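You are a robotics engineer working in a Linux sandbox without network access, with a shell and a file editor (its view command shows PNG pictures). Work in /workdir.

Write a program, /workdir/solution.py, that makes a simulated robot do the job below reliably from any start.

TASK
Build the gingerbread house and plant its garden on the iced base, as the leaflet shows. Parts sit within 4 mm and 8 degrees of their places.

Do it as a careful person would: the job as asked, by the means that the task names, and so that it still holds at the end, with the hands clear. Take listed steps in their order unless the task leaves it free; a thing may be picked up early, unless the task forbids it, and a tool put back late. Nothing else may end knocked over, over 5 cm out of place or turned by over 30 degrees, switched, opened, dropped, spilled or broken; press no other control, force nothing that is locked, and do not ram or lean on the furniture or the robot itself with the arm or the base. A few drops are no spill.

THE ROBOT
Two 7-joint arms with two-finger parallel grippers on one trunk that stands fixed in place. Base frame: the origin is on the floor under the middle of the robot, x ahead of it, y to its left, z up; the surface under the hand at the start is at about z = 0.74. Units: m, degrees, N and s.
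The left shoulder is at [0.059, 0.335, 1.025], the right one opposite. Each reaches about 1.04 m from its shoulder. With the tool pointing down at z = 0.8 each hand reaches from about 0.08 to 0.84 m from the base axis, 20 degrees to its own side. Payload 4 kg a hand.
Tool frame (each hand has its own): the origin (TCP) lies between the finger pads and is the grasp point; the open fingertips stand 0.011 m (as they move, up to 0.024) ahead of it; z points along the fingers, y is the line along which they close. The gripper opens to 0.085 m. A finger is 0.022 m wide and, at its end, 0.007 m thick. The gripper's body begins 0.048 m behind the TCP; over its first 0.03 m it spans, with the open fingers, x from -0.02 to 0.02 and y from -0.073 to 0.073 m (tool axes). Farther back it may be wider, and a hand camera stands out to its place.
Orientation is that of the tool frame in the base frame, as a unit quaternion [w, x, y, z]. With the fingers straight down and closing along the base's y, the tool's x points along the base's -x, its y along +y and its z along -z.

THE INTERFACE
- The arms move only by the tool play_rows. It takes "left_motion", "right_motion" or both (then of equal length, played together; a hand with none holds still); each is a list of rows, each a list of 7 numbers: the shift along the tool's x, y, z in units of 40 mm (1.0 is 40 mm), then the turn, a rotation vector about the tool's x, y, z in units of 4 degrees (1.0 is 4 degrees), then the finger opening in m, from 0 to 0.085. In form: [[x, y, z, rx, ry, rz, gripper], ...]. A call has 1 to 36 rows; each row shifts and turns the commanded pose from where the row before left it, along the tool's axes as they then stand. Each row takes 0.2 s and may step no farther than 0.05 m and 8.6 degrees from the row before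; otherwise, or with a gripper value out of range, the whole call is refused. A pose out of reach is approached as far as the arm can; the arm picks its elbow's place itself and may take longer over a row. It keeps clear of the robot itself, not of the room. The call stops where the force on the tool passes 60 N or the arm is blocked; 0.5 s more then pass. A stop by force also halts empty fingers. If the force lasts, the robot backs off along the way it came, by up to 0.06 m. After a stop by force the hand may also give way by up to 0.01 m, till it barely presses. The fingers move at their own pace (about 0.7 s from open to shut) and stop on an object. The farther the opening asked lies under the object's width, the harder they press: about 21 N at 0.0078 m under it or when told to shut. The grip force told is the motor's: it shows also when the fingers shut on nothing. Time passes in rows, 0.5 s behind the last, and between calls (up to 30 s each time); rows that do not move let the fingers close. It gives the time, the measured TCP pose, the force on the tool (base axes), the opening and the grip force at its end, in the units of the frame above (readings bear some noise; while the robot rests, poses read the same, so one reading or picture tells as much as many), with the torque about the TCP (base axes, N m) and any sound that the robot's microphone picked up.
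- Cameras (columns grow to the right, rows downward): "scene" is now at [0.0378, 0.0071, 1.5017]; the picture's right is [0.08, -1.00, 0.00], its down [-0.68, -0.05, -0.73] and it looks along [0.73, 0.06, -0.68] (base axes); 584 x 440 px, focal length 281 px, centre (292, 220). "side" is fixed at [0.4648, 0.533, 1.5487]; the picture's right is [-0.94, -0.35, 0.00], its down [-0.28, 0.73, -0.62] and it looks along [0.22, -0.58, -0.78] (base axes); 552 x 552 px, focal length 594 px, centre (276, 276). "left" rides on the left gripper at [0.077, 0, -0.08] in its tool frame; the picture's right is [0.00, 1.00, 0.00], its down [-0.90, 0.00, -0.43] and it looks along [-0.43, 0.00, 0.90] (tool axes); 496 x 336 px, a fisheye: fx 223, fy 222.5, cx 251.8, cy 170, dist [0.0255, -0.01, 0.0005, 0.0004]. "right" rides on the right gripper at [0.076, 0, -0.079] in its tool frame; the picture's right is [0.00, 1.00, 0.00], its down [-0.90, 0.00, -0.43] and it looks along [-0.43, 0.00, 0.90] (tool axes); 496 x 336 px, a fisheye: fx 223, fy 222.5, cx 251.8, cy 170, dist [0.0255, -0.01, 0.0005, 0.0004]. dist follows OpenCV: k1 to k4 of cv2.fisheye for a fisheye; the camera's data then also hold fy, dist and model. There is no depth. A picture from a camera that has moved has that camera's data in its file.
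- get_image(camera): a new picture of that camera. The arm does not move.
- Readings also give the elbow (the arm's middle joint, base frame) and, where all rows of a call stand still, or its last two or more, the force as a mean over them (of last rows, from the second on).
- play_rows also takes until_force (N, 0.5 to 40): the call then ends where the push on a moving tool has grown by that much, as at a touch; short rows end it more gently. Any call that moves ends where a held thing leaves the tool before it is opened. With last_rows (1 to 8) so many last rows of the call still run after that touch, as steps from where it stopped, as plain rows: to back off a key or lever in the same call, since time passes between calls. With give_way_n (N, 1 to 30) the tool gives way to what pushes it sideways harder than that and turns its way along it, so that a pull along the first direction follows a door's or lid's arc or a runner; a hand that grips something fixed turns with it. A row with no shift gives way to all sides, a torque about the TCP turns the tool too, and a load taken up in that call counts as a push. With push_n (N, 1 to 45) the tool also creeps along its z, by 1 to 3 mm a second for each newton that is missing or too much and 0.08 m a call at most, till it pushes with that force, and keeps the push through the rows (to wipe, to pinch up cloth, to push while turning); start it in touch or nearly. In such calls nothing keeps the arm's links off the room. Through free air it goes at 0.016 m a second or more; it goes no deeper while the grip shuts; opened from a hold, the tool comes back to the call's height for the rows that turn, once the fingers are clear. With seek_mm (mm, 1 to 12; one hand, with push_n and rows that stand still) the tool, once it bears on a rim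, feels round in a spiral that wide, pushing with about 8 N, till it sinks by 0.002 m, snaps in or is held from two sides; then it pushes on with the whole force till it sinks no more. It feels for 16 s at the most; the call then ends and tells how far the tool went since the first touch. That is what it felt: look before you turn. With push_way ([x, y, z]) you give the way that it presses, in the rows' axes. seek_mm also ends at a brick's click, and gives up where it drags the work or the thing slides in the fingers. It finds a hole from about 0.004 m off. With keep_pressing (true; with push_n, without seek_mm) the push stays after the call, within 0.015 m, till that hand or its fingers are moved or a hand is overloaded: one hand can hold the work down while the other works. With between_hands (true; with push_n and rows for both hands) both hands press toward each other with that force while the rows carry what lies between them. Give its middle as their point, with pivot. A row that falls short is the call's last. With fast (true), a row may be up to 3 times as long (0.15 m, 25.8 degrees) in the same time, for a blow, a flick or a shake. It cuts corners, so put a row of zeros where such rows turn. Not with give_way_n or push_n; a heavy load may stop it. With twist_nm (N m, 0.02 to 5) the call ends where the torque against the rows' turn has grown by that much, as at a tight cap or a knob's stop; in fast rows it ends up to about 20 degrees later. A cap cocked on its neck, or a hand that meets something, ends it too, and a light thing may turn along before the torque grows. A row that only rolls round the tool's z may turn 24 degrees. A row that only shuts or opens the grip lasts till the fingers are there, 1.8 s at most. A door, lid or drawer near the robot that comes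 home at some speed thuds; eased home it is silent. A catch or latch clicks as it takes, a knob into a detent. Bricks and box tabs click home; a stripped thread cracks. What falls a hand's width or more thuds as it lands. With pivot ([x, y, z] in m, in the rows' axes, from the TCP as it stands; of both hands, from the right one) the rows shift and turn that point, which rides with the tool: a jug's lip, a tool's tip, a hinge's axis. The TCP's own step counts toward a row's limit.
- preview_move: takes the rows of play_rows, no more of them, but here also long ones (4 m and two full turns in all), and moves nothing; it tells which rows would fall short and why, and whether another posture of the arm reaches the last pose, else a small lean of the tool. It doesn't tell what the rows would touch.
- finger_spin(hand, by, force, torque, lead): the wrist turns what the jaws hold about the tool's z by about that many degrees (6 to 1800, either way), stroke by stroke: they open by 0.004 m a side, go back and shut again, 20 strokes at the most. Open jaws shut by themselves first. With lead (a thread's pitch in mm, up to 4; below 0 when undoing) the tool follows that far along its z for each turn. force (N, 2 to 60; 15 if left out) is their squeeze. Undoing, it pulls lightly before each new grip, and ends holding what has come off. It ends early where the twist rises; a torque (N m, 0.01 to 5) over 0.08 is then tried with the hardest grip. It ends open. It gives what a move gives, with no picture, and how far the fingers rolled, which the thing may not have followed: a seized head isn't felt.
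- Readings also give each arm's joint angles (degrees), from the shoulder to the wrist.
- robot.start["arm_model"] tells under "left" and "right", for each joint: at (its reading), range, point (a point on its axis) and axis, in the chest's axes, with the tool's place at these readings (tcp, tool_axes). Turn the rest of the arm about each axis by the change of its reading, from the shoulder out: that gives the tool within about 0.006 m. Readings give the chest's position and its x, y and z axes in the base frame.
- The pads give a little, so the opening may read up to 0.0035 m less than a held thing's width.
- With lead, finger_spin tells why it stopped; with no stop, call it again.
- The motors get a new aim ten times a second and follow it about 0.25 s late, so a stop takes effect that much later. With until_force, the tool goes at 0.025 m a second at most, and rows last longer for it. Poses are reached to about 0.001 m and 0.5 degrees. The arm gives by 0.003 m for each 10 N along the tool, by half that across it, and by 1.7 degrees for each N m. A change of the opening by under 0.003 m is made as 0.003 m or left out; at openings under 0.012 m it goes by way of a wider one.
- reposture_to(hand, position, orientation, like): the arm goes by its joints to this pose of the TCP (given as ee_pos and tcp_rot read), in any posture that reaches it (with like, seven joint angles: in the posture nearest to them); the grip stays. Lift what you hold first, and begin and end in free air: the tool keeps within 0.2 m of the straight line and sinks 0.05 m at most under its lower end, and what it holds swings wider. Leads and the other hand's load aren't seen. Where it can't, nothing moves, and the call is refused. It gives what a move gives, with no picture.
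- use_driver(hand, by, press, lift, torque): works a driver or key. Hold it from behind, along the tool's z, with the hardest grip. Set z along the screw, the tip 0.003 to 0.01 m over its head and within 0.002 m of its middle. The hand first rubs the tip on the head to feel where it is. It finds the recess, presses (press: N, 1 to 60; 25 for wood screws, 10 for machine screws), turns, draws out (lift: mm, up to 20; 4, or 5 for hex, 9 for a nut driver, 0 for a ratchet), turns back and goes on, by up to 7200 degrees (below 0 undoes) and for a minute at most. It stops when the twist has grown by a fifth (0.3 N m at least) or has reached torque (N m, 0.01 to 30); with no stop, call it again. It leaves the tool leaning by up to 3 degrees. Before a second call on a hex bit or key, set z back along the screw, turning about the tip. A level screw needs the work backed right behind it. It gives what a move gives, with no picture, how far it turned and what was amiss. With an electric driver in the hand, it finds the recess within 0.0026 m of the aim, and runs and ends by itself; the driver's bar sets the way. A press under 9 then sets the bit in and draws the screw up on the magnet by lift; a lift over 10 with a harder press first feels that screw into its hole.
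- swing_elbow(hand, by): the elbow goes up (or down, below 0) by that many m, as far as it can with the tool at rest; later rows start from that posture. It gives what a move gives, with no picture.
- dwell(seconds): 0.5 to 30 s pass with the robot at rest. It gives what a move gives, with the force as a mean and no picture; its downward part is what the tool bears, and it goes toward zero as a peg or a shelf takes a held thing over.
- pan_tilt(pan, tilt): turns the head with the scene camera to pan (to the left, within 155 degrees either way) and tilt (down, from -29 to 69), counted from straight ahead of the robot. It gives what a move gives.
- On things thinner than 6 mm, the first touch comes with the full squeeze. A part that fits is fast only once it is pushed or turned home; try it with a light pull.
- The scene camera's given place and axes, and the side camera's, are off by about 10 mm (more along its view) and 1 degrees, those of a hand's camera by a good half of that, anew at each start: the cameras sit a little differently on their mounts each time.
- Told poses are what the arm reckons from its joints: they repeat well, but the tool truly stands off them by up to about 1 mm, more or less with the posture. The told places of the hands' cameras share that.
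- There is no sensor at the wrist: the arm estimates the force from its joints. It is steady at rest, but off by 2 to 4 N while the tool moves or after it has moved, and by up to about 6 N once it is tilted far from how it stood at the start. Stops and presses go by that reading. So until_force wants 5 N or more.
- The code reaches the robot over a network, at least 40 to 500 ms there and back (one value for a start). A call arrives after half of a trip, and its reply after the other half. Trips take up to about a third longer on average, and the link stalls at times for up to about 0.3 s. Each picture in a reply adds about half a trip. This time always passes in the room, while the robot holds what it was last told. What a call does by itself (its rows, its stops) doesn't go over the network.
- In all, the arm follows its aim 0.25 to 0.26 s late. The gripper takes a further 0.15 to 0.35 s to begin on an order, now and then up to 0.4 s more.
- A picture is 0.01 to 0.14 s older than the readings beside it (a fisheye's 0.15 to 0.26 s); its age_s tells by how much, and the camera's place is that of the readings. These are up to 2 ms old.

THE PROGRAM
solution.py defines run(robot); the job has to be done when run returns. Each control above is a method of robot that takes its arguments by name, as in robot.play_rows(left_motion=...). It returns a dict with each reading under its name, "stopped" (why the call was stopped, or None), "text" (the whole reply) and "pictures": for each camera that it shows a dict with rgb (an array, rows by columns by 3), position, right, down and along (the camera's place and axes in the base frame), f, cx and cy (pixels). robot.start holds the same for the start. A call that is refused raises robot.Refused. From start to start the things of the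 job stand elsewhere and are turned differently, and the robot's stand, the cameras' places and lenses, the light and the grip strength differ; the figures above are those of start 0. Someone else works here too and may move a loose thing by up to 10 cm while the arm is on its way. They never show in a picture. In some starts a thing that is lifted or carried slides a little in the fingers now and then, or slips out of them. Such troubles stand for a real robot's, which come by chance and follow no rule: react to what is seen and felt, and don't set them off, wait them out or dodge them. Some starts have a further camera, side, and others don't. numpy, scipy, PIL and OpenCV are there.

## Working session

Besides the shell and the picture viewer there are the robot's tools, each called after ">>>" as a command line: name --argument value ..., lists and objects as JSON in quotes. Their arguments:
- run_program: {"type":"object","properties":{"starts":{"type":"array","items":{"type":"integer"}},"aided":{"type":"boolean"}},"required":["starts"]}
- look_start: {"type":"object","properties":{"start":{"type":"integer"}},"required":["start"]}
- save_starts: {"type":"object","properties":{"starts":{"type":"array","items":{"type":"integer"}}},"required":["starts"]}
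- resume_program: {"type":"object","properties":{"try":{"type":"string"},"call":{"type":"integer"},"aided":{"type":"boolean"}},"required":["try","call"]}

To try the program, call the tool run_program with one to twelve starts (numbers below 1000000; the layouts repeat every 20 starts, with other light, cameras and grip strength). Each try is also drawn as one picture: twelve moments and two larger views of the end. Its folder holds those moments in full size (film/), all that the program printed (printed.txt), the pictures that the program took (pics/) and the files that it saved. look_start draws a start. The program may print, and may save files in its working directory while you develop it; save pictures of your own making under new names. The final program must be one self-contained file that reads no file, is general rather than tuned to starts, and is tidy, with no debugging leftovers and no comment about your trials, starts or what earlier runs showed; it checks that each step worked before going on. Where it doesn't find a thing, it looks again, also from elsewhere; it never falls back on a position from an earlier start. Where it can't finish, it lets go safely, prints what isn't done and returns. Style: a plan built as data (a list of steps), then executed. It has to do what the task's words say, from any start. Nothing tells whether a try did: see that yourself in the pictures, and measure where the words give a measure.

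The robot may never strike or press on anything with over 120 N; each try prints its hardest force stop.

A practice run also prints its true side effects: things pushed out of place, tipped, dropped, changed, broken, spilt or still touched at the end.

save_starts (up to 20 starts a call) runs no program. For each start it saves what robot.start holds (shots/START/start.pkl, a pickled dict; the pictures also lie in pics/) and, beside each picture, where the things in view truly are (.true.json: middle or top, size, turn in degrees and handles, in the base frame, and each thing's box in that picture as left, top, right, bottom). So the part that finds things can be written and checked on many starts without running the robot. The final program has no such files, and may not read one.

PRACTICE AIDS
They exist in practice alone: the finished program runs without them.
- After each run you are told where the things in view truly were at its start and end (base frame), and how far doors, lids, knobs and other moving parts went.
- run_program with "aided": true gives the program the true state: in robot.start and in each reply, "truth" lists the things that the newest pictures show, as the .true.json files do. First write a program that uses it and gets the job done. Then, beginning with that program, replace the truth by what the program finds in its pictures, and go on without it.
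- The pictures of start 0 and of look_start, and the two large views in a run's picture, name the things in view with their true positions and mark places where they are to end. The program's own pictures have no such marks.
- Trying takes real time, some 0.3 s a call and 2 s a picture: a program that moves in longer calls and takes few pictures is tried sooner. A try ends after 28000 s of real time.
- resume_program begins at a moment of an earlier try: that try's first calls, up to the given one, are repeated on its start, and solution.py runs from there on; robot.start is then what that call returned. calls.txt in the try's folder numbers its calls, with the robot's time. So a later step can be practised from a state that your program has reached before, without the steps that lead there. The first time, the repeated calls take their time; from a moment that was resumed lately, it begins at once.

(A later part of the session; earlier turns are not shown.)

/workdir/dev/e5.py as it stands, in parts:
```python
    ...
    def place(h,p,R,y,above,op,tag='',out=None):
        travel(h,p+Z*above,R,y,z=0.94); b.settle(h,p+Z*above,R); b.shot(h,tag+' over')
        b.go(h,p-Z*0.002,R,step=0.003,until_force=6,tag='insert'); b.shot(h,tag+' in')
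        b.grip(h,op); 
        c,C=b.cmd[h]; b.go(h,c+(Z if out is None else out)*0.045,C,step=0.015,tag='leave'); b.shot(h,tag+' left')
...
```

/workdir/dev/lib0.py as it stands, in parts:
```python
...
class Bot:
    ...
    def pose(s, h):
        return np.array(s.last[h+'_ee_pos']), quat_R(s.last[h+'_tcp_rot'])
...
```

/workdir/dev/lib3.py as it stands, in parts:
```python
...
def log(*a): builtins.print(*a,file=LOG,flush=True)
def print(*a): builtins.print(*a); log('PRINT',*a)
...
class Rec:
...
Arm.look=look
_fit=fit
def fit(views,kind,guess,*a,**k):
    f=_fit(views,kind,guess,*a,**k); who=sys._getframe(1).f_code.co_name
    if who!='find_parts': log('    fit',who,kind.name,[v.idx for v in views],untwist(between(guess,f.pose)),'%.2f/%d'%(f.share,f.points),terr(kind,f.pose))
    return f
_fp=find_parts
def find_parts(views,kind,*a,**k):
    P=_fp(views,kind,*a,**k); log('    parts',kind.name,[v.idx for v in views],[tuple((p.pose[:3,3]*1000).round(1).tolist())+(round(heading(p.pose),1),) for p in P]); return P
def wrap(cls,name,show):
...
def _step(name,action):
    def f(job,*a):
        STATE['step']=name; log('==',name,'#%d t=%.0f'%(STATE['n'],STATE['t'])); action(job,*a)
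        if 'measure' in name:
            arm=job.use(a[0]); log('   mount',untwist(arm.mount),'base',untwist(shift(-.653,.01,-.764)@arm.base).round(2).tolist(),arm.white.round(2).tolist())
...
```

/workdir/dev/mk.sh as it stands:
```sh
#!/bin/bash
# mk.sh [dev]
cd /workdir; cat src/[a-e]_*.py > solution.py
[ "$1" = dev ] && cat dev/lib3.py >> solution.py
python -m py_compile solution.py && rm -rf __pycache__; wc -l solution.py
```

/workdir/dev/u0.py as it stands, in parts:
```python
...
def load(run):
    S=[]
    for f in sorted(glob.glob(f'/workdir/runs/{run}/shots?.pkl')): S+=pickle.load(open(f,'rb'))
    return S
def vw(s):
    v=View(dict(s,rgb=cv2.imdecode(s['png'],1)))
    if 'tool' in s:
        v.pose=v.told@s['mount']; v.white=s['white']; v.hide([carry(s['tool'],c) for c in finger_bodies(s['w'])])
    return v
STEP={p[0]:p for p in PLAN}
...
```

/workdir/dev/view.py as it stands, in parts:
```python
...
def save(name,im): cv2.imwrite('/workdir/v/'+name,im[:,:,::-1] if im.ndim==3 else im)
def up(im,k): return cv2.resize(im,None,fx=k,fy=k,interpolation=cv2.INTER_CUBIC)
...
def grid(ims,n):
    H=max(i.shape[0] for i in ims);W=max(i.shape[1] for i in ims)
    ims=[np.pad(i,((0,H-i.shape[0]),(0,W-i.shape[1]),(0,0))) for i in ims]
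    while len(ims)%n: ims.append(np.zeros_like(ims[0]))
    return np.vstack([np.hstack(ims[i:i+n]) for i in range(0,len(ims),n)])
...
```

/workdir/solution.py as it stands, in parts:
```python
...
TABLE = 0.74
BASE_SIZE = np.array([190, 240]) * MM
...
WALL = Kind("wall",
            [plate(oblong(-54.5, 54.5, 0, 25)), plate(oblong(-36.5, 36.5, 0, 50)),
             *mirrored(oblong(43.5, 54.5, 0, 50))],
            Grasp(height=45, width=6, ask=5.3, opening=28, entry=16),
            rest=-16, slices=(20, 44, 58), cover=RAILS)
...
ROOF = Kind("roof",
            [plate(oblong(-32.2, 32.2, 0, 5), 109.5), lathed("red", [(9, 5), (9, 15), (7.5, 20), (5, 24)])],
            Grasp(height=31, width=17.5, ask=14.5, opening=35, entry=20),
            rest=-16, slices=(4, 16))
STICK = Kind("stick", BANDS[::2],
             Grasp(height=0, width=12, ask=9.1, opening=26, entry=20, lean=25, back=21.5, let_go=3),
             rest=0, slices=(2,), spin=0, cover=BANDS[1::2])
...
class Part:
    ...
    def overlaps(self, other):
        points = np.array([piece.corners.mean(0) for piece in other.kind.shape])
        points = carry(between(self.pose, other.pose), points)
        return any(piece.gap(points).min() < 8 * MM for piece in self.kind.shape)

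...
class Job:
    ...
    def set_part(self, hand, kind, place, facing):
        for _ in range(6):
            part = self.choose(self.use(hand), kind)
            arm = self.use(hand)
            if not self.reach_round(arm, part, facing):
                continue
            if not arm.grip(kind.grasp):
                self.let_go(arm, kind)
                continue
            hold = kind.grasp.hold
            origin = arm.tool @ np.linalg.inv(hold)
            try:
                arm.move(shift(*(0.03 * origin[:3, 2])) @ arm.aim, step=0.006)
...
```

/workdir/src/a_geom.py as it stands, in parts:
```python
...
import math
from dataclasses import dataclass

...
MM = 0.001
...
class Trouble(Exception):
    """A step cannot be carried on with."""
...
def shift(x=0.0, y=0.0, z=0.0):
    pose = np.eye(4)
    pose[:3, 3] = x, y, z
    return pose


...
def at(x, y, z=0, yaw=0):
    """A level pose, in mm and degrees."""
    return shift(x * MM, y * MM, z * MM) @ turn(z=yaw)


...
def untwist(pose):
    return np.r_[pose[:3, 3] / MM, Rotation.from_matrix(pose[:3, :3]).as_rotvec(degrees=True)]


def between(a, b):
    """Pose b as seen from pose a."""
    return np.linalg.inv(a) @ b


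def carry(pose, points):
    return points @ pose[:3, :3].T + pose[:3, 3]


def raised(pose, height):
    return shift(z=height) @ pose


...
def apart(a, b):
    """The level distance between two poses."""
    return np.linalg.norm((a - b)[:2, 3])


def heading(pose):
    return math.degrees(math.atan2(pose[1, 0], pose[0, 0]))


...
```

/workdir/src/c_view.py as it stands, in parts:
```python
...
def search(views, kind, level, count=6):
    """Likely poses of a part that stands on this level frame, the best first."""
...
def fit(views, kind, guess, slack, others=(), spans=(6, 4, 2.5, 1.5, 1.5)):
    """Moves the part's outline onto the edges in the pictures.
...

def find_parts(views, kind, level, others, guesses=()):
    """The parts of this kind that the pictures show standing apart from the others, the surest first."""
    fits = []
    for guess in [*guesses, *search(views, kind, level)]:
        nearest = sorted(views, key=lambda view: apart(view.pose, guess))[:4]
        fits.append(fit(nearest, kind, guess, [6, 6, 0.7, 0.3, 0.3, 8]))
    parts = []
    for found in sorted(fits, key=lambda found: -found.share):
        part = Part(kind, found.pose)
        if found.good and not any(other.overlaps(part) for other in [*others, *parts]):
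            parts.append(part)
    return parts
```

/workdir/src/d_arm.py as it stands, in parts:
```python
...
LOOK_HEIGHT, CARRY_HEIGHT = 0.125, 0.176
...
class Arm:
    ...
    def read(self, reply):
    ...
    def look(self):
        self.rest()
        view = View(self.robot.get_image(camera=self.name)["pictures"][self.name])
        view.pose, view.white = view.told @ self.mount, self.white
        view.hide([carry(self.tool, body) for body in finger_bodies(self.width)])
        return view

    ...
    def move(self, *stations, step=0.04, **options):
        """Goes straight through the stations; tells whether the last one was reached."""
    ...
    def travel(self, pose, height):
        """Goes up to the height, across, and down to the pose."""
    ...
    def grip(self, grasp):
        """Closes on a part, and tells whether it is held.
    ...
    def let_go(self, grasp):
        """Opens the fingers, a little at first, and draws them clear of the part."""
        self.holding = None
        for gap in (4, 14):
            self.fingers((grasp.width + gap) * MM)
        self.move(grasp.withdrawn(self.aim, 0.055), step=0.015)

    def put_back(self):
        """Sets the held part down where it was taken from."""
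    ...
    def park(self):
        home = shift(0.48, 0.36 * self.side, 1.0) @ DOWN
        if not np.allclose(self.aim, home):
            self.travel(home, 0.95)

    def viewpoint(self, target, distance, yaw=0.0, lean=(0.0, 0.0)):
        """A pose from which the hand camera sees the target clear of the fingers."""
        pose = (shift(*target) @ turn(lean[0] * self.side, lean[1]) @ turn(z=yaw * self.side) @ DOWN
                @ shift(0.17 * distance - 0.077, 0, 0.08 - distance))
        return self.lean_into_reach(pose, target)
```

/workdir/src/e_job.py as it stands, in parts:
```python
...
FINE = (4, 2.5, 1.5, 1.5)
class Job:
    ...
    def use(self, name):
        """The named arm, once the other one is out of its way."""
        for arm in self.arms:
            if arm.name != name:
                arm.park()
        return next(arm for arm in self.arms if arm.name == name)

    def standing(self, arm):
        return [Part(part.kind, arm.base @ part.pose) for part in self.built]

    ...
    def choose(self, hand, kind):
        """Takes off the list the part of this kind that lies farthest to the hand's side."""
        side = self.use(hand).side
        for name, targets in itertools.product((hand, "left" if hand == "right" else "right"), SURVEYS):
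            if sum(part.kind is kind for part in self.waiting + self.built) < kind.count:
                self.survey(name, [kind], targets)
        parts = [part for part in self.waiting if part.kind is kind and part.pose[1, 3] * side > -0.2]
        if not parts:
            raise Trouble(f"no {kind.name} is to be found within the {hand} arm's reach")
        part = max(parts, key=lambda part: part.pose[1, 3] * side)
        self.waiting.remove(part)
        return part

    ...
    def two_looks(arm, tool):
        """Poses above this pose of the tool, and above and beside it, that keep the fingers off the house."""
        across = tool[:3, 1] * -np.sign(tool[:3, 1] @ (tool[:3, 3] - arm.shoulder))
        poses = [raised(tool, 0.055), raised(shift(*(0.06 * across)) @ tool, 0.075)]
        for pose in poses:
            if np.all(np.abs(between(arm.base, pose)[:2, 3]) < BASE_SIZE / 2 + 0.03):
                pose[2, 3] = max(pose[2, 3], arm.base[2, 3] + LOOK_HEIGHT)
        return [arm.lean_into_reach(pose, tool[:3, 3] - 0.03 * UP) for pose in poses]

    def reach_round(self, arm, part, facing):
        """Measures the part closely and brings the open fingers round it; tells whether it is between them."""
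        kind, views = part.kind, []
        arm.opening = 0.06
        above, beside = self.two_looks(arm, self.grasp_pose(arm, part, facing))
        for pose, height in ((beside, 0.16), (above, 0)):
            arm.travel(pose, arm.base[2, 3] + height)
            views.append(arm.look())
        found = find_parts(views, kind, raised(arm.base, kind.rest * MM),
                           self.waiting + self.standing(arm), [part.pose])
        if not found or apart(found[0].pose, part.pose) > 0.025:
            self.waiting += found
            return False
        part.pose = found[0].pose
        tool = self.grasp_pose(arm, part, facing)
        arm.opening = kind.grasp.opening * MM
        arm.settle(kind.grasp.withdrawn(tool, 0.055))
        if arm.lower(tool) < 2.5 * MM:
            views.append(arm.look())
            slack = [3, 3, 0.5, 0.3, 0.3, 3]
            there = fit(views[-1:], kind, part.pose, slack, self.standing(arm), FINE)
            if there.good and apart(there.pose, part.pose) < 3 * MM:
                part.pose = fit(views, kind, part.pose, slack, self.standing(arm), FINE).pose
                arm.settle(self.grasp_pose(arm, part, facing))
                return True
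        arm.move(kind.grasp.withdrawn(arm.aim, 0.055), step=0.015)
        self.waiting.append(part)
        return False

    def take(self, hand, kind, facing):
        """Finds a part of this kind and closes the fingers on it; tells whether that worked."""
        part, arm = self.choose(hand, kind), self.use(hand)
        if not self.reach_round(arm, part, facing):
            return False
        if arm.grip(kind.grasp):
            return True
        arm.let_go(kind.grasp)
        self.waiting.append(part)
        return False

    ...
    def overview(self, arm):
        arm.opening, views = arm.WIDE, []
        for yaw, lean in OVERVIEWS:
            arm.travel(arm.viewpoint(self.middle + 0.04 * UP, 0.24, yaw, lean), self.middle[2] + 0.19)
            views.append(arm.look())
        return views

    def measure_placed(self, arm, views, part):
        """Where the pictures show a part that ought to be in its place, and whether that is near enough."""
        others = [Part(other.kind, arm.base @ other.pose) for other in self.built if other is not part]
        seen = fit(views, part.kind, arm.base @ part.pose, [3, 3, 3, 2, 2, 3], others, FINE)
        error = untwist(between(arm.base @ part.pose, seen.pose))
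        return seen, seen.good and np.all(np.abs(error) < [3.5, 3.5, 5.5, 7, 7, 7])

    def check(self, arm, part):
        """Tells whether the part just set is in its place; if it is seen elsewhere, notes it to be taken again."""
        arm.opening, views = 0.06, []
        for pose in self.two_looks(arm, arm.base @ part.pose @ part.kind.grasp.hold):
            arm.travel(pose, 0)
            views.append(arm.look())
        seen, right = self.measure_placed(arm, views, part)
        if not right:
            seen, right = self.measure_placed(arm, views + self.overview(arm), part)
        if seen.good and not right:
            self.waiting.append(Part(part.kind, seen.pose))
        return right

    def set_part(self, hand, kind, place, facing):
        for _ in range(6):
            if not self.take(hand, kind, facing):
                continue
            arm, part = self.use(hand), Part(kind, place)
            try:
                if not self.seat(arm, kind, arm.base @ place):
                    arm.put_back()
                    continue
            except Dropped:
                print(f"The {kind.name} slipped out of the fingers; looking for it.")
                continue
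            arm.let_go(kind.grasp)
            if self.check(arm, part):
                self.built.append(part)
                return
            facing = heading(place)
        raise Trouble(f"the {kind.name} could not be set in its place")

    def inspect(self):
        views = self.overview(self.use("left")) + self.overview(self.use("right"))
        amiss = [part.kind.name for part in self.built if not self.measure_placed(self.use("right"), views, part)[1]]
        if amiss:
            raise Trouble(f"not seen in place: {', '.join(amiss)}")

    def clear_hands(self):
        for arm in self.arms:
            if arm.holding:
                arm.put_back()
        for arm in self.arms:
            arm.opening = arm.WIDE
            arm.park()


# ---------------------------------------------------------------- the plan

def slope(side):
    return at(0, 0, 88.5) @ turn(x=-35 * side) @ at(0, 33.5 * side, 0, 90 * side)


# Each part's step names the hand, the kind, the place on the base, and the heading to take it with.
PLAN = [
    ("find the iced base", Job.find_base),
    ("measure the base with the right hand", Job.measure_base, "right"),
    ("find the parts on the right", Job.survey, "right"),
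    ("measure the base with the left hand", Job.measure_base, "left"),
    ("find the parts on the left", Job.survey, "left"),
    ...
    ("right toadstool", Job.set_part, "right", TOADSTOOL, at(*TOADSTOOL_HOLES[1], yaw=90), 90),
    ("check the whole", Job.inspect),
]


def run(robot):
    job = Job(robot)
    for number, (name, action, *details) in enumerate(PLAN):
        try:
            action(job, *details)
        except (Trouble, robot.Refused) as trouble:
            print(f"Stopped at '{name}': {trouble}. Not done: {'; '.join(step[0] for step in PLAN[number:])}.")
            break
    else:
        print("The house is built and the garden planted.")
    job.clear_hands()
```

```bash
cd /workdir && python - <<'E'
p='src/c_view.py'; s=open(p).read()
i=s.index('def find_parts')
s=s[:i]+'''def find_parts(views, kind, level, others, expected=None):
    """The parts of this kind that the pictures show, the surest first: the expected one, and any new ones."""
    def measure(guess):
        nearest = sorted(views, key=lambda view: apart(view.pose, guess))[:4]
        beside = [other for other in others if apart(other.pose, guess) < 0.1]
        return fit(nearest, kind, guess, [6, 6, 0.7, 0.3, 0.3, 8], beside)

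    fits = [measure(guess) for guess in search(views, kind, level)]
    fits = [seen for seen in fits if not any(other.overlaps(Part(kind, seen.pose)) for other in others)]
    if expected is not None:
        fits.append(measure(expected))
    parts = []
    for seen in sorted(fits, key=lambda seen: -seen.share):
        if seen.good and not any(part.overlaps(Part(kind, seen.pose)) for part in parts):
            parts.append(Part(kind, seen.pose))
    return parts
'''
open(p,'w').write(s)

p='src/d_arm.py'; s=open(p).read()
s=s.replace('''    def viewpoint(''','''    def over_base(self, pose, margin=0.0):
        return bool(np.all(np.abs(between(self.base, pose)[:2, 3]) < BASE_SIZE / 2 + margin))

    def viewpoint(''')
open(p,'w').write(s)

p='src/e_job.py'; s=open(p).read()
s=s.replace("            if np.all(np.abs(between(arm.base, pose)[:2, 3]) < BASE_SIZE / 2 + 0.03):","            if arm.over_base(pose, margin=0.03):")
s=s.replace("self.waiting + self.standing(arm), [part.pose])","self.waiting + self.standing(arm), part.pose)")
s=s.replace('''        found = find_parts(views, kind, raised(arm.base, kind.rest * MM),
                           self.waiting + self.standing(arm), part.pose)''','''        found = find_parts(views, kind, raised(arm.base, kind.rest * MM), self.waiting + self.standing(arm), part.pose)''')
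s=s.replace('''        """Takes off the list the part of this kind that lies farthest to the hand's side."""
        side = self.use(hand).side
''','''        """Takes a part of this kind off the list: one that is astray on the base, else the nearest to the hand."""
''')
s=s.replace('''        parts = [part for part in self.waiting if part.kind is kind and part.pose[1, 3] * side > -0.2]''','''        arm = self.use(hand)
        parts = [part for part in self.waiting if part.kind is kind and part.pose[1, 3] * arm.side > -0.2]''')
s=s.replace("key=lambda part: part.pose[1, 3] * side)","key=lambda part: (arm.over_base(part.pose), part.pose[1, 3] * arm.side))")
s=s.replace('''    def take(self, hand, kind, facing):
        """Finds a part of this kind and closes the fingers on it; tells whether that worked."""
        part, arm = self.choose(hand, kind), self.use(hand)
        if not self.reach_round(arm, part, facing):
            return False
        if arm.grip(kind.grasp):
            return True
        arm.let_go(kind.grasp)
''','''    def take(self, arm, part, facing):
        """Closes the fingers on the part; tells whether that worked."""
        if not self.reach_round(arm, part, facing):
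            return False
        if arm.grip(part.kind.grasp):
            return True
        arm.let_go(part.kind.grasp)
''')
s=s.replace('''            arm.travel(pose, 0)
            views.append(arm.look())
        seen, right''','''            arm.travel(pose, min(pose[2, 3], arm.base[2, 3] + LOOK_HEIGHT))
            views.append(arm.look())
        seen, right''')
i=s.index('    def set_part'); k=s.index('# ---------------------------------------------------------------- the plan')
s=s[:i]+'''    def set_part(self, hand, kind, place, facing):
        placed = Part(kind, place)
        for _ in range(6):
            part, arm = self.choose(hand, kind), self.use(hand)
            if not self.take(arm, part, heading(place) if arm.over_base(part.pose) else facing):
                continue
            try:
                if not self.seat(arm, kind, arm.base @ place):
                    arm.put_back()
                    continue
            except Dropped:
                print(f"The {kind.name} slipped out of the fingers; looking for it.")
            arm.let_go(kind.grasp)
            if self.check(arm, placed):
                self.built.append(placed)
                return
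        raise Trouble(f"the {kind.name} could not be set in its place")

    # ------------------------------------------------------------ ending

    def inspect(self):
        views = self.overview(self.use("left"))
        arm = self.use("right")
        views += self.overview(arm)
        amiss = [part.kind.name for part in self.built if not self.measure_placed(arm, views, part)[1]]
        if amiss:
            raise Trouble(f"not seen in place: {', '.join(amiss)}")

    def clear_hands(self):
        for arm in self.arms:
            arm.opening = arm.WIDE
            arm.park()

    def give_up(self):
        """Sets down what is held and takes the hands away, as far as that can be done."""
        for arm in self.arms:
            with suppress(Trouble, self.robot.Refused):
                if arm.holding:
                    arm.put_back()
            with suppress(Trouble, self.robot.Refused):
                arm.holding = None
                arm.move(raised(arm.aim, max(0, TABLE + 0.17 - arm.aim[2, 3])), step=0.015)
                arm.opening = arm.WIDE
                arm.park()


'''+s[k:]
i=s.index('    ("check the whole"')
s=s[:i]+'''    ("check the whole", Job.inspect),
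    ("take the hands away", Job.clear_hands),
]


def run(robot):
    job = Job(robot)
    for number, (name, action, *details) in enumerate(PLAN):
        try:
            action(job, *details)
        except Exception as trouble:  # whatever it is, the hands must end empty and clear
            job.give_up()
            print(f"Stopped at '{name}': {trouble}. Not done: {'; '.join(step[0] for step in PLAN[number:])}.")
            return
    print("The house is built and the garden planted.")
'''
s=s.replace("[3, 3, 3, 2, 2, 3], others, FINE)","[2, 2, 2, 2, 2, 3], others, FINE)")
open(p,'w').write(s)
p='src/a_geom.py'; s=open(p).read()
s=s.replace("from dataclasses import dataclass","from contextlib import suppress\nfrom dataclasses import dataclass")
open(p,'w').write(s)

p='dev/lib3.py'; s=open(p).read()
s=s.replace("if who!='find_parts':","if who!='measure':")
s=s.replace("untwist(between(guess,f.pose)),'%.2f","f.change,'%.2f")
s=s.replace("; action(job,*a)\n","\n        try: action(job,*a)\n        except Exception: log(traceback.format_exc()); raise\n")
s=s.replace('''    if who!='measure': log(''','''    if who=='measure': FITS.append(f)
    else: log(''')
s=s.replace("_fit=fit\n","_fit=fit; FITS=[]\n")
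s=s.replace("    P=_fp(views,kind,*a,**k); log(","    FITS.clear(); P=_fp(views,kind,*a,**k); log(").replace("for p in P]); return P","for p in P],'shares',sorted([round(float(f.share),2) for f in FITS])[::-1]); return P")
open(p,'w').write(s)
E
cat > dev/inj1.py <<'E'


# ======== injection: the place is off at the first try
_seat=Job.seat; _rng=np.random.default_rng(int(time.time())); _seen=set()
def seat(s,arm,kind,place):
    if STATE['step'] not in _seen:
        _seen.add(STATE['step']); a=_rng.uniform(0,2*np.pi); r=_rng.uniform(1.5,3.2)
        if kind is WALL: e=(_rng.uniform(-1.5,1.5),r*np.sign(np.sin(a)))
        else: e=(r*np.cos(a),r*np.sin(a))
        if kind in(ROOF,STICK): e=(_rng.choice([-6,6]),0) if kind is STICK else (0,_rng.choice([-6,6]))
        log('    INJECT',kind.name,np.array(e)); place=place@at(*e)
    return _seat(s,arm,kind,place)
Job.seat=seat
E
dev/mk.sh dev; cat dev/inj1.py >> solution.py
```

```text
1054 solution.py
```

>>> run_program --starts '[110,111,112]' --aided true

```text
start 110: the program ran to its end; ended at 499 s after 364 calls; force stops 0; side effects: none; picture: runs/026_start110/film.png
truly, at the start (base frame, m): gingerbread wall middle [0.723, 0.235, 0.773], turned -90.0 degrees; gingerbread gable middle [0.793, 0.235, 0.792], turned -90.0 degrees; gingerbread roof middle [0.648, 0.235, 0.759], turned 0.0 degrees; gingerbread wall middle [0.723, -0.255, 0.773], turned -90.0 degrees; gingerbread gable middle [0.793, -0.255, 0.792], turned -90.0 degrees; gingerbread roof middle [0.648, -0.255, 0.759], turned 0.0 degrees; peppermint stick middle [0.799, -0.01, 0.764], turned 0.0 degrees; sugar tree middle [0.568, 0.155, 0.78], turned -90.0 degrees; sugar tree middle [0.568, 0.251, 0.78], turned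 -90.0 degrees; sugar tree middle [0.568, -0.25, 0.78], turned -90.0 degrees; orange lollipop middle [0.568, 0.203, 0.78], turned -90.0 degrees; orange lollipop middle [0.568, -0.31, 0.78], turned -90.0 degrees; red toadstool middle [0.568, 0.299, 0.771], turned -90.0 degrees; red toadstool middle [0.568, -0.19, 0.771], turned -90.0 degrees; iced base middle [0.653, -0.01, 0.759], turned -90.0 degrees; green work board middle [0.683, -0.01, 0.752], turned -90.0 degrees
truly, at the end (base frame, m): gingerbread wall middle [0.653, 0.024, 0.789], turned -179.0 degrees; gingerbread gable middle [0.793, 0.235, 0.792], turned -90.0 degrees; gingerbread roof middle [0.648, 0.235, 0.759], turned 0.0 degrees; gingerbread wall middle [0.654, -0.058, 0.789], turned 0.0 degrees; gingerbread gable middle [0.695, -0.025, 0.821], turned -92.0 degrees; gingerbread roof middle [0.648, -0.255, 0.759], turned 0.0 degrees; peppermint stick middle [0.799, -0.01, 0.764], turned 0.0 degrees; sugar tree middle [0.568, 0.155, 0.78], turned -90.0 degrees; sugar tree middle [0.568, 0.251, 0.78], turned -90.0 degrees; sugar tree middle [0.568, -0.25, 0.78], turned -90.0 degrees; orange lollipop middle [0.568, 0.203, 0.78], turned -90.0 degrees; orange lollipop middle [0.568, -0.31, 0.78], turned -90.0 degrees; red toadstool middle [0.568, 0.299, 0.771], turned -90.0 degrees; red toadstool middle [0.568, -0.19, 0.771], turned -90.0 degrees
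Stopped at 'back gable': no gable is to be found within the right arm's reach. Not done: back gable; front gable; left roof; right roof; peppermint stick on the ridge; first tree; second tree; third tree; right lollipop; left lollipop; left toadstool; right toadstool; check the whole; take the hands away.

start 111: the program ran to its end; ended at 487 s after 375 calls; force stops 0; side effects: none; picture: runs/026_start111/film.png
truly, at the start (base frame, m): gingerbread wall middle [0.723, 0.235, 0.773], turned -90.0 degrees; gingerbread gable middle [0.793, 0.235, 0.792], turned -90.0 degrees; gingerbread roof middle [0.648, 0.235, 0.759], turned 0.0 degrees; gingerbread wall middle [0.723, -0.255, 0.773], turned -90.0 degrees; gingerbread gable middle [0.793, -0.255, 0.792], turned -90.0 degrees; gingerbread roof middle [0.648, -0.255, 0.759], turned 0.0 degrees; peppermint stick middle [0.799, -0.01, 0.764], turned 0.0 degrees; sugar tree middle [0.568, 0.155, 0.78], turned -90.0 degrees; sugar tree middle [0.568, 0.251, 0.78], turned -90.0 degrees; sugar tree middle [0.568, -0.25, 0.78], turned -90.0 degrees; orange lollipop middle [0.568, 0.203, 0.78], turned -90.0 degrees; orange lollipop middle [0.568, -0.31, 0.78], turned -90.0 degrees; red toadstool middle [0.568, 0.299, 0.771], turned -90.0 degrees; red toadstool middle [0.568, -0.19, 0.771], turned -90.0 degrees; iced base middle [0.653, -0.01, 0.759], turned -90.0 degrees; green work board middle [0.683, -0.01, 0.752], turned -90.0 degrees
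truly, at the end (base frame, m): gingerbread wall middle [0.654, 0.03, 0.789], turned 179.0 degrees; gingerbread gable middle [0.614, -0.01, 0.808], turned -90.0 degrees; gingerbread roof middle [0.648, 0.235, 0.759], turned 0.0 degrees; gingerbread wall middle [0.654, -0.05, 0.789], turned 0.0 degrees; gingerbread gable middle [0.694, -0.011, 0.808], turned -90.0 degrees; gingerbread roof middle [0.648, -0.255, 0.759], turned 0.0 degrees; peppermint stick middle [0.799, -0.01, 0.764], turned 0.0 degrees; sugar tree middle [0.568, 0.155, 0.78], turned -90.0 degrees; sugar tree middle [0.568, 0.251, 0.78], turned -90.0 degrees; sugar tree middle [0.568, -0.25, 0.78], turned -90.0 degrees; orange lollipop middle [0.568, 0.203, 0.78], turned -90.0 degrees; orange lollipop middle [0.568, -0.31, 0.78], turned -90.0 degrees; red toadstool middle [0.568, 0.299, 0.771], turned -90.0 degrees; red toadstool middle [0.568, -0.19, 0.771], turned -90.0 degrees
Stopped at 'left roof': [0.8 0.2 0.7] is out of the left arm's reach. Not done: left roof; right roof; peppermint stick on the ridge; first tree; second tree; third tree; right lollipop; left lollipop; left toadstool; right toadstool; check the whole; take the hands away.

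start 112: the program ran to its end; ended at 1161 s after 676 calls; force stops 0; side effects: none; picture: runs/026_start112/film.png
truly, at the start (base frame, m): gingerbread wall middle [0.723, 0.235, 0.773], turned -90.0 degrees; gingerbread gable middle [0.793, 0.235, 0.792], turned -90.0 degrees; gingerbread roof middle [0.648, 0.235, 0.759], turned 0.0 degrees; gingerbread wall middle [0.723, -0.255, 0.773], turned -90.0 degrees; gingerbread gable middle [0.793, -0.255, 0.792], turned -90.0 degrees; gingerbread roof middle [0.648, -0.255, 0.759], turned 0.0 degrees; peppermint stick middle [0.799, -0.01, 0.764], turned 0.0 degrees; sugar tree middle [0.568, 0.155, 0.78], turned -90.0 degrees; sugar tree middle [0.568, 0.251, 0.78], turned -90.0 degrees; sugar tree middle [0.568, -0.25, 0.78], turned -90.0 degrees; orange lollipop middle [0.568, 0.203, 0.78], turned -90.0 degrees; orange lollipop middle [0.568, -0.31, 0.78], turned -90.0 degrees; red toadstool middle [0.568, 0.299, 0.771], turned -90.0 degrees; red toadstool middle [0.568, -0.19, 0.771], turned -90.0 degrees; iced base middle [0.653, -0.01, 0.759], turned -90.0 degrees; green work board middle [0.683, -0.01, 0.752], turned -90.0 degrees
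truly, at the end (base frame, m): gingerbread wall middle [0.652, 0.066, 0.767], turned -179.0 degrees; gingerbread gable middle [0.793, 0.235, 0.792], turned -90.0 degrees; gingerbread roof middle [0.648, 0.235, 0.759], turned 0.0 degrees; gingerbread wall middle [0.653, -0.077, 0.77], turned -1.0 degrees; gingerbread gable middle [0.693, -0.011, 0.817], turned -90.0 degrees; gingerbread roof middle [0.648, -0.255, 0.759], turned 0.0 degrees; peppermint stick middle [0.799, -0.01, 0.764], turned 0.0 degrees; sugar tree middle [0.568, 0.155, 0.78], turned -90.0 degrees; sugar tree middle [0.568, 0.251, 0.78], turned -90.0 degrees; sugar tree middle [0.568, -0.25, 0.78], turned -90.0 degrees; orange lollipop middle [0.568, 0.203, 0.78], turned -90.0 degrees; orange lollipop middle [0.568, -0.31, 0.78], turned -90.0 degrees; red toadstool middle [0.568, 0.299, 0.771], turned -90.0 degrees; red toadstool middle [0.568, -0.19, 0.771], turned -90.0 degrees
Stopped at 'back gable': the gable could not be set in its place. Not done: back gable; front gable; left roof; right roof; peppermint stick on the ridge; first tree; second tree; third tree; right lollipop; left lollipop; left toadstool; right toadstool; check the whole; take the hands away.
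```

```bash
cd /workdir; for s in 110 111; do echo "#### $s"; sed -n '/== find the parts on the right/,$p' runs/026_start$s/log.txt | grep -v "reach_round\|parts \(tree\|lolli\|toad\|stick\)\|^  File\|^    [a-z]*(\|\^\^\|~~" | cut -c1-210; done
```

```text
#### 110
== find the parts on the right #56 t=0
    parts gable [18, 19, 20, 21] [(794.5, -255.6, 748.4, 90.1)] shares [0.85, 0.37, 0.15, 0.12, 0.09]
    parts wall [18, 19, 20, 21] [(724.0, -255.9, 747.4, 90.3)] shares [0.83, 0.4, 0.24, 0.23, 0.21]
    parts roof [18, 19, 20, 21] [(648.9, -255.9, 747.3, 0.0)] shares [0.85, 0.46, 0.33, 0.12, 0.05]
== measure the base with the left hand #68 t=0
   mount [ 2.3  2.5 -0.9  0.2 -0.3  0.3] base [-0.4, -0.02, -0.4, 0.0, 0.0, 0.1] [0.09, -0.07]
== find the parts on the left #102 t=0
    parts gable [33, 34, 35, 36] [(793.5, 234.5, 748.4, 90.0)] shares [0.84, 0.37, 0.16, 0.1]
    parts wall [33, 34, 35, 36] [(723.2, 234.7, 747.5, 90.1)] shares [0.9, 0.37, 0.31, 0.28, 0.27, 0.26]
    parts roof [33, 34, 35, 36] [(648.3, 234.4, 747.7, -0.1), (821.3, 234.9, 748.1, -0.3)] shares [0.82, 0.53, 0.36, 0.17, 0.05]
== left wall #115 t=0
    parts wall [37, 38] [(722.9, 234.9, 748.0, 89.8)] shares [0.84, 0.84, 0.35, 0.15, 0.14, 0.11, 0.05]
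    lower #129 [ 0.3  0.1 -0.2] False sq 0.0
    grip #142 True w 5.9 sq 3.0
    INJECT wall [-0.4  2.8]
    fit measure_hold wall [40] [-0.3 -0.4 -1.7  0.6  0.1  0.1] 0.96/120 err[ 0.1  0.3 -1.3] tilt1
    lower #155 [ 0.6 -0.5  3.5] False sq 3.0
    fit measure_placed wall [41, 42] [-0.1 -0.5 -2.1 -1.5  0.1 -0.2] 0.91/265 err[ 0.4  0.0 -2.5] tilt0
== right wall #164 t=0
    parts wall [43, 44] [(724.1, -256.0, 748.1, 90.0)] shares [0.82, 0.82, 0.48, 0.33, 0.26, 0.23, 0.15]
    lower #177 [ 0.2  0.7 -0.3] False sq 0.0
    grip #190 True w 5.9 sq 3.6
    INJECT wall [0.1 3.0]
    fit measure_hold wall [46] [-0.3  0.4 -2.0 -1.0  0.0 -0.3] 0.93/141 err[ 0.0  0.2 -1.3] tilt1
      stop right stopped in row 12 (right hand): the force on the tool changed by as mu [ 0.7 -0.9  0.1]
    lower #197 [0.6 0.1 4.3] False sq 3.5
    fit measure_hold wall [47] [ 0.1  0.2  0.4  0.2  0.3 -0.1] 0.93/107 err[ 0.4  0.5 -3.1] tilt0
    lower #204 [ 0.0 -0.4  2.7] False sq 3.8
    fit measure_placed wall [48, 49] [-0.4 -0.8 -0.0  0.9 -0.1  0.9] 0.87/236 err[ 0.0 -0.7 -0.2] tilt0
== back gable #213 t=0
    parts gable [50, 51] [(793.8, -255.4, 749.1, 90.1)] shares [0.83, 0.83, 0.32, 0.25, 0.21]
    lower #225 [0.3 0.6 0.8] False sq 0.1
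    grip #238 True w 5.9 sq 2.9
    INJECT gable [1.7 2.4]
    fit measure_hold gable [53] [ 0.1  1.0 -0.7 -0.1  0.1  0.4] 0.87/148 err[0.2 1.0 0.3] tilt1
      stop right stopped in row 29 (right hand): the force on the tool changed by as mu [-1.2 -0.9  0.0]
    lower #251 [ 0.5  1.2 23.9] False sq 2.8
    fit measure_hold gable [54] [-0.6  0.3 -0.0  0.1  0.5 -0.2] 0.90/141 err[-0.1  0.1 -2.2] tilt1
    lower #264 [ 1.0  0.3 10.4] False sq 3.0
    fit measure_hold gable [55] [-2.0  0.0  4.3 -0.1  2.1 -0.3] 0.85/151 err[ -1.0   0.9 -10.4] tilt1
      stop right stopped in row 36 (right hand): the force on the tool changed by as mu [-1.2 -0.4  0.8]
    lower #277 [ 0.1  0.6 13.2] False sq 2.9
    fit measure_hold gable [56] [-2.1 -0.2  5.2 -0.7  2.0 -0.8] 0.86/160 err[ -1.4  -0.2 -12.0] tilt0
    lower #291 [ 0.4 -1.0  4.1] False sq 3.3
    fit measure_placed gable [57, 58] [-2.8  2.7  3.3  0.9  3.2 -0.9] 0.42/261 err[-18.5   0.9 -10.7] tilt15
    fit measure_placed gable [57, 58, 59, 60, 61] [ 2.0  2.6  4.7  1.8  7.3 -1.1] 0.30/503 err[-14.8   1.1 -10.1] tilt15
    parts gable [62, 63, 64, 65] [] shares [0.41, 0.32, 0.26, 0.18, 0.07, 0.06]
    parts gable [66, 67, 68, 69] [] shares [0.24, 0.19, 0.14, 0.1, 0.07, 0.03]
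    parts gable [70, 71, 72, 73] [] shares [0.92, 0.21, 0.2, 0.16, 0.16, 0.06]
    parts gable [74, 75, 76, 77] [] shares [0.85, 0.23, 0.16, 0.14, 0.06, 0.0]
Traceback (most recent call last):
<run_path>.Trouble: no gable is to be found within the right arm's reach

PRINT Stopped at 'back gable': no gable is to be found within the right arm's reach. Not done: back gable; front gable; left roof; right roof; peppermint stick on the ridge; first tree; second tree; third tree;
end t=499 calls 364 shots 78
#### 111
== find the parts on the right #38 t=0
    parts gable [12, 13, 14, 15] [(794.2, -255.5, 747.3, 90.0)] shares [0.81, 0.37, 0.16, 0.11]
    parts wall [12, 13, 14, 15] [(723.7, -255.7, 746.5, 90.1)] shares [0.89, 0.42, 0.34, 0.27, 0.27, 0.25]
    parts roof [12, 13, 14, 15] [(648.4, -255.2, 746.6, -0.1)] shares [0.82, 0.45, 0.35, 0.16, 0.07]
== measure the base with the left hand #51 t=0
   mount [ 1.8 -2.0  1.1  0.3  0.0 -0.2] base [-0.41, 0.08, -0.18, 0.0, 0.0, -0.02] [0.11, -0.1]
== find the parts on the left #85 t=0
    parts gable [27, 28, 29, 30] [(793.3, 234.2, 748.2, 90.0)] shares [0.81, 0.35, 0.15, 0.1, 0.1]
    parts wall [27, 28, 29, 30] [(723.0, 234.5, 747.8, 90.1)] shares [0.91, 0.34, 0.34, 0.28, 0.27, 0.24]
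    parts roof [27, 28, 29, 30] [(648.0, 234.6, 748.2, -0.2), (820.7, 235.0, 748.3, -0.4)] shares [0.91, 0.55, 0.4, 0.17, 0.03]
== left wall #98 t=0
    parts wall [31, 32] [(723.3, 235.0, 747.9, 89.8)] shares [0.87, 0.87, 0.24, 0.09, 0.08, 0.07, 0.0]
    lower #114 [0.6 0.2 0.0] False sq 0.0
    grip #123 True w 6.1 sq 5.4
    INJECT wall [-0.4  2.8]
    fit measure_hold wall [34] [-0.1  0.3  0.3 -0.1  0.7 -0.1] 0.95/104 err[-0.2 -0.0  0.3] tilt0
    lower #130 [ 0.8 -1.6  2.2] False sq 4.5
    fit measure_placed wall [35, 36] [-0.4  0.7 -1.1 -1.1 -0.2  0.1] 0.89/271 err[-0.7 -0.5 -1.2] tilt0
== right wall #139 t=0
    parts wall [37, 38] [(723.5, -255.8, 746.7, 89.7)] shares [0.88, 0.87, 0.72, 0.45, 0.25, 0.23, 0.22]
    lower #156 [0.2 0.5 0.2] False sq 0.0
    grip #163 True w 6.1 sq 5.9
    INJECT wall [0.1 3.0]
    fit measure_hold wall [40] [ 0.1 -0.1  0.2  0.1  0.4 -0.5] 0.89/82 err[-0.6  0.4 -1.1] tilt1
      stop right stopped in row 11 (right hand): the force on the tool changed by as mu [-2.2 -0.6  1.4]
    lower #174 [ 0.6 -0.1  5.9] False sq 5.8
    fit measure_hold wall [41] [ 0.1 -0.4  0.1  0.1 -0.3 -0.3] 0.97/79 err[ 0.0 -0.3 -1.9] tilt0
      stop right stopped in row 11 (right hand): the force on the tool changed by as mu [-0.1  1.5  0.9]
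    lower #187 [0.3 0.0 5.6] False sq 5.7
    fit measure_hold wall [42] [-0.0 -0.4 -0.3  0.2 -0.4 -0.3] 0.95/79 err[-0.1 -0.4 -2.0] tilt0
      stop right stopped in row 12 (right hand): the force on the tool changed by as mu [-1.2  0.3  0.9]
    lower #194 [0.5 0.4 4.7] False sq 5.5
    fit measure_hold wall [43] [ 0.1  0.2 -0.8  0.2 -0.1  0.4] 0.95/84 err[ 1.0 -0.1 -4.1] tilt0
      stop right stopped in row 12 (right hand): the force on the tool changed by as mu [-2.2  0.7  0.9]
    lower #201 [-0.4 -0.3  4.4] False sq 5.7
    fit measure_hold wall [44] [ 0.2 -0.4  1.4  0.3 -0.1 -0.2] 0.96/80 err[ 0.2 -0.4 -1.8] tilt0
    lower #214 [ 0.2 -0.6  1.2] False sq 6.2
    fit measure_placed wall [45, 46] [ 0.1 -0.2 -0.0  0.6  0.1 -0.0] 0.90/197 err[-0.1  0.2 -0.7] tilt0
== back gable #223 t=0
    parts gable [47, 48] [(793.2, -254.7, 748.0, 90.1)] shares [0.75, 0.73, 0.41, 0.03, 0.01, 0.0]
    lower #239 [-0.3 -0.1 -0.3] False sq 0.0
    grip #252 True w 6.1 sq 5.4
    INJECT gable [1.7 2.4]
    fit measure_hold gable [50] [ 0.1  0.4 -2.7  0.0 -0.2  0.4] 0.94/88 err[-0.5  0.5 -2.5] tilt1
      stop right stopped in row 12 (right hand): the force on the tool changed by as mu [-0.5  1.0  1.2]
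    lower #262 [ 0.1  0.3 48.6] False sq 5.4
    fit measure_hold gable [51] [ 0.4  0.3 -2.7  0.1 -0.6  0.1] 0.93/86 err[ 0.4  0.5 -2.9] tilt0
      stop right stopped in row 12 (right hand): the force on the tool changed by as mu [-1.2  0.8  0.9]
    lower #275 [ 0.7  0.5 48.5] False sq 5.6
    fit measure_hold gable [52] [ 0.2  0.1 -1.1  0.2 -0.3 -0.0] 0.95/85 err[-0.3 -0.1 -1.8] tilt1
      stop right stopped in row 11 (right hand): the force on the tool changed by as mu [0.1 0.3 1.4]
    lower #288 [ 0.5 -0.1 50.8] False sq 6.1
    fit measure_hold gable [53] [ 0.3 -0.0 -1.7  0.0 -0.6  0.2] 0.94/85 err[ 0.3 -0.3 -2.8] tilt0
    lower #302 [-0.8 -0.5  1.7] False sq 5.2
    fit measure_placed gable [54, 55] [ 0.7  1.5 -0.1  0.7 -0.7  0.4] 0.82/179 err[-0.2  0.5 -0.6] tilt0
== front gable #311 t=0
    parts gable [56, 57] [(793.0, 234.4, 747.8, 89.9)] shares [0.95, 0.95, 0.4, 0.06, 0.05, 0.04, 0.0]
    lower #329 [0.3 0.4 0.3] False sq 0.1
    grip #348 True w 6.1 sq 7.0
    INJECT gable [-1.4 -1.6]
    fit measure_hold gable [59] [ 0.6 -0.1 -2.2  0.5  0.1 -0.1] 0.93/113 err[-0.2  0.0 -1.9] tilt1
    lower #363 [-0.3 -0.1  1.8] False sq 7.1
    fit measure_placed gable [60, 61] [-0.8 -1.4  0.9  0.3 -0.1 -0.1] 0.90/187 err[-0.7  0.2  1.0] tilt0
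== left roof #372 t=0
Traceback (most recent call last):
<run_path>.Trouble: [0.8 0.2 0.7] is out of the left arm's reach

PRINT Stopped at 'left roof': [0.8 0.2 0.7] is out of the left arm's reach. Not done: left roof; right roof; peppermint stick on the ridge; first tree; second tree; third tree; right lollipop; left lollipop; le
end t=487 calls 375 shots 62
```

```bash
cd /workdir && sed -n '/== left wall/,$p' runs/026_start112/log.txt | grep -v "reach_round\|^  File\|^    [a-z]*(\|\^\^\|~~" | cut -c1-170 | head -48
```

```text
== left wall #98 t=0
    parts wall [31, 32] [(723.8, 234.7, 748.4, 90.0)] shares [0.97, 0.97, 0.58, 0.39, 0.29, 0.23, 0.03]
    lower #112 [-0.3  0.0 -0.3] False sq 0.2
    grip #125 True w 6.1 sq 4.0
    INJECT wall [-0.4  2.8]
    fit measure_hold wall [34] [ 0.3 -0.5 -0.8  0.3 -1.0 -0.0] 0.94/80 err[-0.6 -0.8  0.1] tilt1
    lower #134 [ 0.1 -1.3  2.9] False sq 4.0
    fit measure_placed wall [35, 36] [ 0.6  0.4 -1.0 -0.7  0.2 -0.1] 0.96/191 err[-0.2 -0.2 -0.7] tilt0
== right wall #143 t=0
    parts wall [37, 38] [(723.6, -255.7, 748.2, 89.9)] shares [0.84, 0.83, 0.67, 0.47, 0.31, 0.27, 0.24]
    lower #158 [-0.0  0.1  0.1] False sq 0.0
    grip #165 True w 6.1 sq 4.4
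    INJECT wall [0.1 3.0]
    fit measure_hold wall [40] [-0.1  0.1 -2.7 -0.1  0.7  0.3] 0.96/73 err[ 0.1  0.2 -2.8] tilt1
      stop right stopped in row 12 (right hand): the force on the tool changed by as mu [-2.2 -2.3  0.1]
    lower #173 [-0.6 -0.4  2.5] False sq 4.4
    fit measure_placed wall [41, 42] [-0.4 -0.3  1.7  0.5 -0.6 -0.4] 0.88/191 err[-0.0 -0.4  1.4] tilt0
== back gable #182 t=0
    parts gable [43, 44] [(793.4, -255.9, 748.4, 90.0)] shares [0.77, 0.75, 0.41, 0.11, 0.02, 0.0, 0.0]
    lower #198 [ 0.2  0.2 -0.1] False sq 0.0
    grip #205 True w 6.1 sq 5.6
    INJECT gable [1.7 2.4]
    fit measure_hold gable [46] [-0.1  0.1 -2.2 -0.3 -0.1  0.4] 0.90/59 err[ 0.2  0.1 -1.4] tilt0
      stop right stopped in row 31 (right hand): the force on the tool changed by as mu [-1.4  0.8 -0.6]
    lower #217 [-0.3  0.4 21.6] False sq 5.2
    fit measure_hold gable [47] [-0.5  0.2 -2.5 -0.4  0.4  0.2] 0.86/59 err[-0.1  0.1 -2.4] tilt1
      stop right stopped in row 15 (right hand): the force on the tool changed by as mu [-0.8  0.4  1.6]
    lower #230 [ 0.5 -0.4 42.1] False sq 5.5
    fit measure_hold gable [48] [-0.0  0.2 -2.5 -0.2  0.1  0.3] 0.56/59 err[ 0.4 -0.1 -2.4] tilt7
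      stop right stopped in row 35 (right hand): the force on the tool changed by as mu [-0.6 -0.6  0.7]
    lower #237 [-1.1 -0.5 15.4] False sq 5.4
    fit measure_hold gable [49] [ 0.9 -0.2 -0.4 -0.0 -1.2 -1.0] 0.51/55 err[ 0.8 -0.5 -4.1] tilt27
      stop right stopped in row 31 (right hand): the force on the tool changed by as mu [-0.4  0.1  0.6]
    lower #250 [-0.0  0.7 16.9] False sq 5.4
    fit measure_hold gable [50] [ 0.2 -0.1 -0.3  0.0 -0.5 -0.7] 0.44/55 err[ 0.3 -0.1 -4.4] tilt26
      stop right stopped in row 35 (right hand): the force on the tool changed by as mu [-0.7  0.1 -0.3]
    lower #263 [ 0.6 -0.1 15.4] False sq 5.3
    fit measure_hold gable [51] [-0.2 -0.1 -0.4 -0.2  0.0 -0.6] 0.48/58 err[-1.5 -0.4 -4.8] tilt24
      stop right stopped in row 36 (right hand): the force on the tool changed by as mu [ 0.5 -1.0 -1.1]
    lower #276 [ 0.2 -0.5 14.1] False sq 5.4
    fit measure_hold gable [52] [ 0.6 -0.1 -1.7 -0.0 -0.7 -0.5] 0.57/56 err[-0.7 -0.2 -6.8] tilt20
      stop right stopped in row 36 (right hand): the force on the tool changed by as mu [-1.6  0.2 -0.4]
    lower #289 [-0.4  0.0 10.9] False sq 5.7
    fit measure_hold gable [53] [ 0.8 -0.1 -0.6 -0.1 -1.0 -1.1] 0.58/52 err[-0.7 -0.3 -5.7] tilt19
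    lower #303 [ 0.4 -0.5  2.0] False sq 5.5
    fit measure_placed gable [54, 55] [ 0.8  4.8  4.6 -0.8 -5.2 -0.2] 0.60/208 err[-3.1  0.8 -4.1] tilt10
    fit measure_placed gable [54, 55, 56, 57, 58] [ 1.4  4.9  6.8 -0.1 -9.5 -0.0] 0.66/446 err[-0.7  1.1 -1.8] tilt10
    parts gable [59, 60] [(697.7, -22.7, 772.6, -90.3)] shares [0.75, 0.59, 0.45, 0.23, 0.2, 0.19, 0.05]
```

```bash
cd /workdir/dev && cat > u2.py <<'E'
from u0 import *
import collections
CZ=dict(wall=25,gable=44.25,roof=11.5,stick=0,tree=16,lollipop=16,toadstool=7)
B0=shift(.653,-.01,.764); R=collections.defaultdict(list)
for run in sorted(sum([glob.glob('/workdir/runs/%s_*'%r) for r in sys.argv[1:]],[])):
    S=load(run.split('/')[-1]); seen=set()
    for s in S:
        if s.get('who')=='measure_hold' and s['step'] not in seen and s['truth']:
            seen.add(s['step']); _,_,h,K,place,_=STEP[s['step']]
            P=s['tool']@np.linalg.inv(K.grasp.hold); c=carry(P,np.array([0,0,CZ[K.name]*MM]))
            x=min([x for x in s['truth'] if K.name in x['name']],key=lambda x:np.linalg.norm(x['centre']-c))
            e=(x['centre']-c)+((s['base']@place)-(B0@place))[:3,3]
            R[s['step']].append(np.r_[place[:3,:3].T@e*1000,untwist(between(B0@place,P))[3:]])
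for k,v in R.items():
    v=np.array(v); print('%-16s'%k[:16],len(v),'mean',v.mean(0),'sd',v.std(0),'max',np.abs(v).max(0))
E
python u2.py 024 025 026; python - <<'E'
from u0 import *
S=load('026_start112'); ims=[vw(S[i]).rgb for i in(46,47,48,49)]
S=load('026_start110'); ims+=[vw(S[i]).rgb for i in(53,54,55,57)]
save('a.png',grid([up(i[0:260,120:380],1.5) for i in ims],4))
E
```

```text
left wall        12 mean [-0.5  0.2 -0.3  0.0  0.0  0.0] sd [0.9 0.3 0.4 0.1 0.2 0.1] max [1.6 0.7 1.0 0.2 0.2 0.2]
right wall       12 mean [-0.7  0.1 -0.0 -0.0 -0.1  0.0] sd [0.6 0.3 0.7 0.1 0.1 0.2] max [1.7 0.6 1.3 0.2 0.2 0.2]
back gable       12 mean [ 0.2 -0.0 -0.9  0.1 -0.1  0.0] sd [0.3 0.3 0.5 0.1 0.1 0.1] max [0.5 0.5 1.6 0.4 0.2 0.3]
front gable      10 mean [ 0.1  0.2 -0.6 -0.1 -0.1  0.1] sd [0.5 0.4 0.6 0.1 0.1 0.2] max [0.9 0.7 1.6 0.2 0.3 0.4]
left roof        9 mean [-0.6  0.1 -0.8  0.0  0.0 -0.1] sd [0.8 0.3 2.3 0.1 0.1 0.1] max [1.9 0.6 7.2 0.3 0.2 0.2]
right roof       9 mean [-0.4  0.0 -0.8 -0.1  0.0  0.2] sd [0.6 0.4 1.1 0.1 0.1 0.1] max [1.3 0.7 2.9 0.4 0.2 0.3]
peppermint stick 9 mean [ 0.3 -0.2  0.7  0.0  0.0  0.2] sd [0.6 0.4 0.8 0.1 0.1 0.2] max [1.1 0.8 2.1 0.2 0.2 0.5]
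first tree       9 mean [ 0.0 -0.2  0.3 -0.0 -0.1  0.0] sd [0.4 0.3 0.6 0.1 0.1 0.2] max [0.9 0.9 1.0 0.2 0.2 0.3]
second tree      9 mean [ 0.2  0.3  0.3 -0.0  0.0  0.1] sd [0.3 0.2 0.6 0.1 0.1 0.1] max [0.8 0.5 1.2 0.2 0.2 0.4]
third tree       9 mean [ 0.3  0.2  0.4 -0.1 -0.0  0.1] sd [0.5 0.5 0.4 0.1 0.1 0.1] max [1.3 1.1 1.2 0.2 0.1 0.4]
right lollipop   9 mean [-0.4  0.1  0.7 -0.0  0.0 -0.0] sd [0.5 0.4 0.7 0.1 0.1 0.2] max [1.5 0.7 1.8 0.3 0.2 0.3]
left lollipop    9 mean [-0.6 -0.1  0.9 -0.0  0.0  0.2] sd [0.4 0.4 0.5 0.1 0.1 0.2] max [1.2 0.8 2.2 0.2 0.2 0.5]
left toadstool   9 mean [ 0.1 -0.3  0.5 -0.0  0.0  0.2] sd [0.4 0.3 0.5 0.1 0.1 0.1] max [0.8 0.7 1.3 0.3 0.2 0.4]
right toadstool  9 mean [ 0.1  0.1  0.1 -0.0  0.0 -0.0] sd [0.3 0.3 0.3 0.1 0.1 0.2] max [0.6 0.7 0.4 0.2 0.2 0.3]
```

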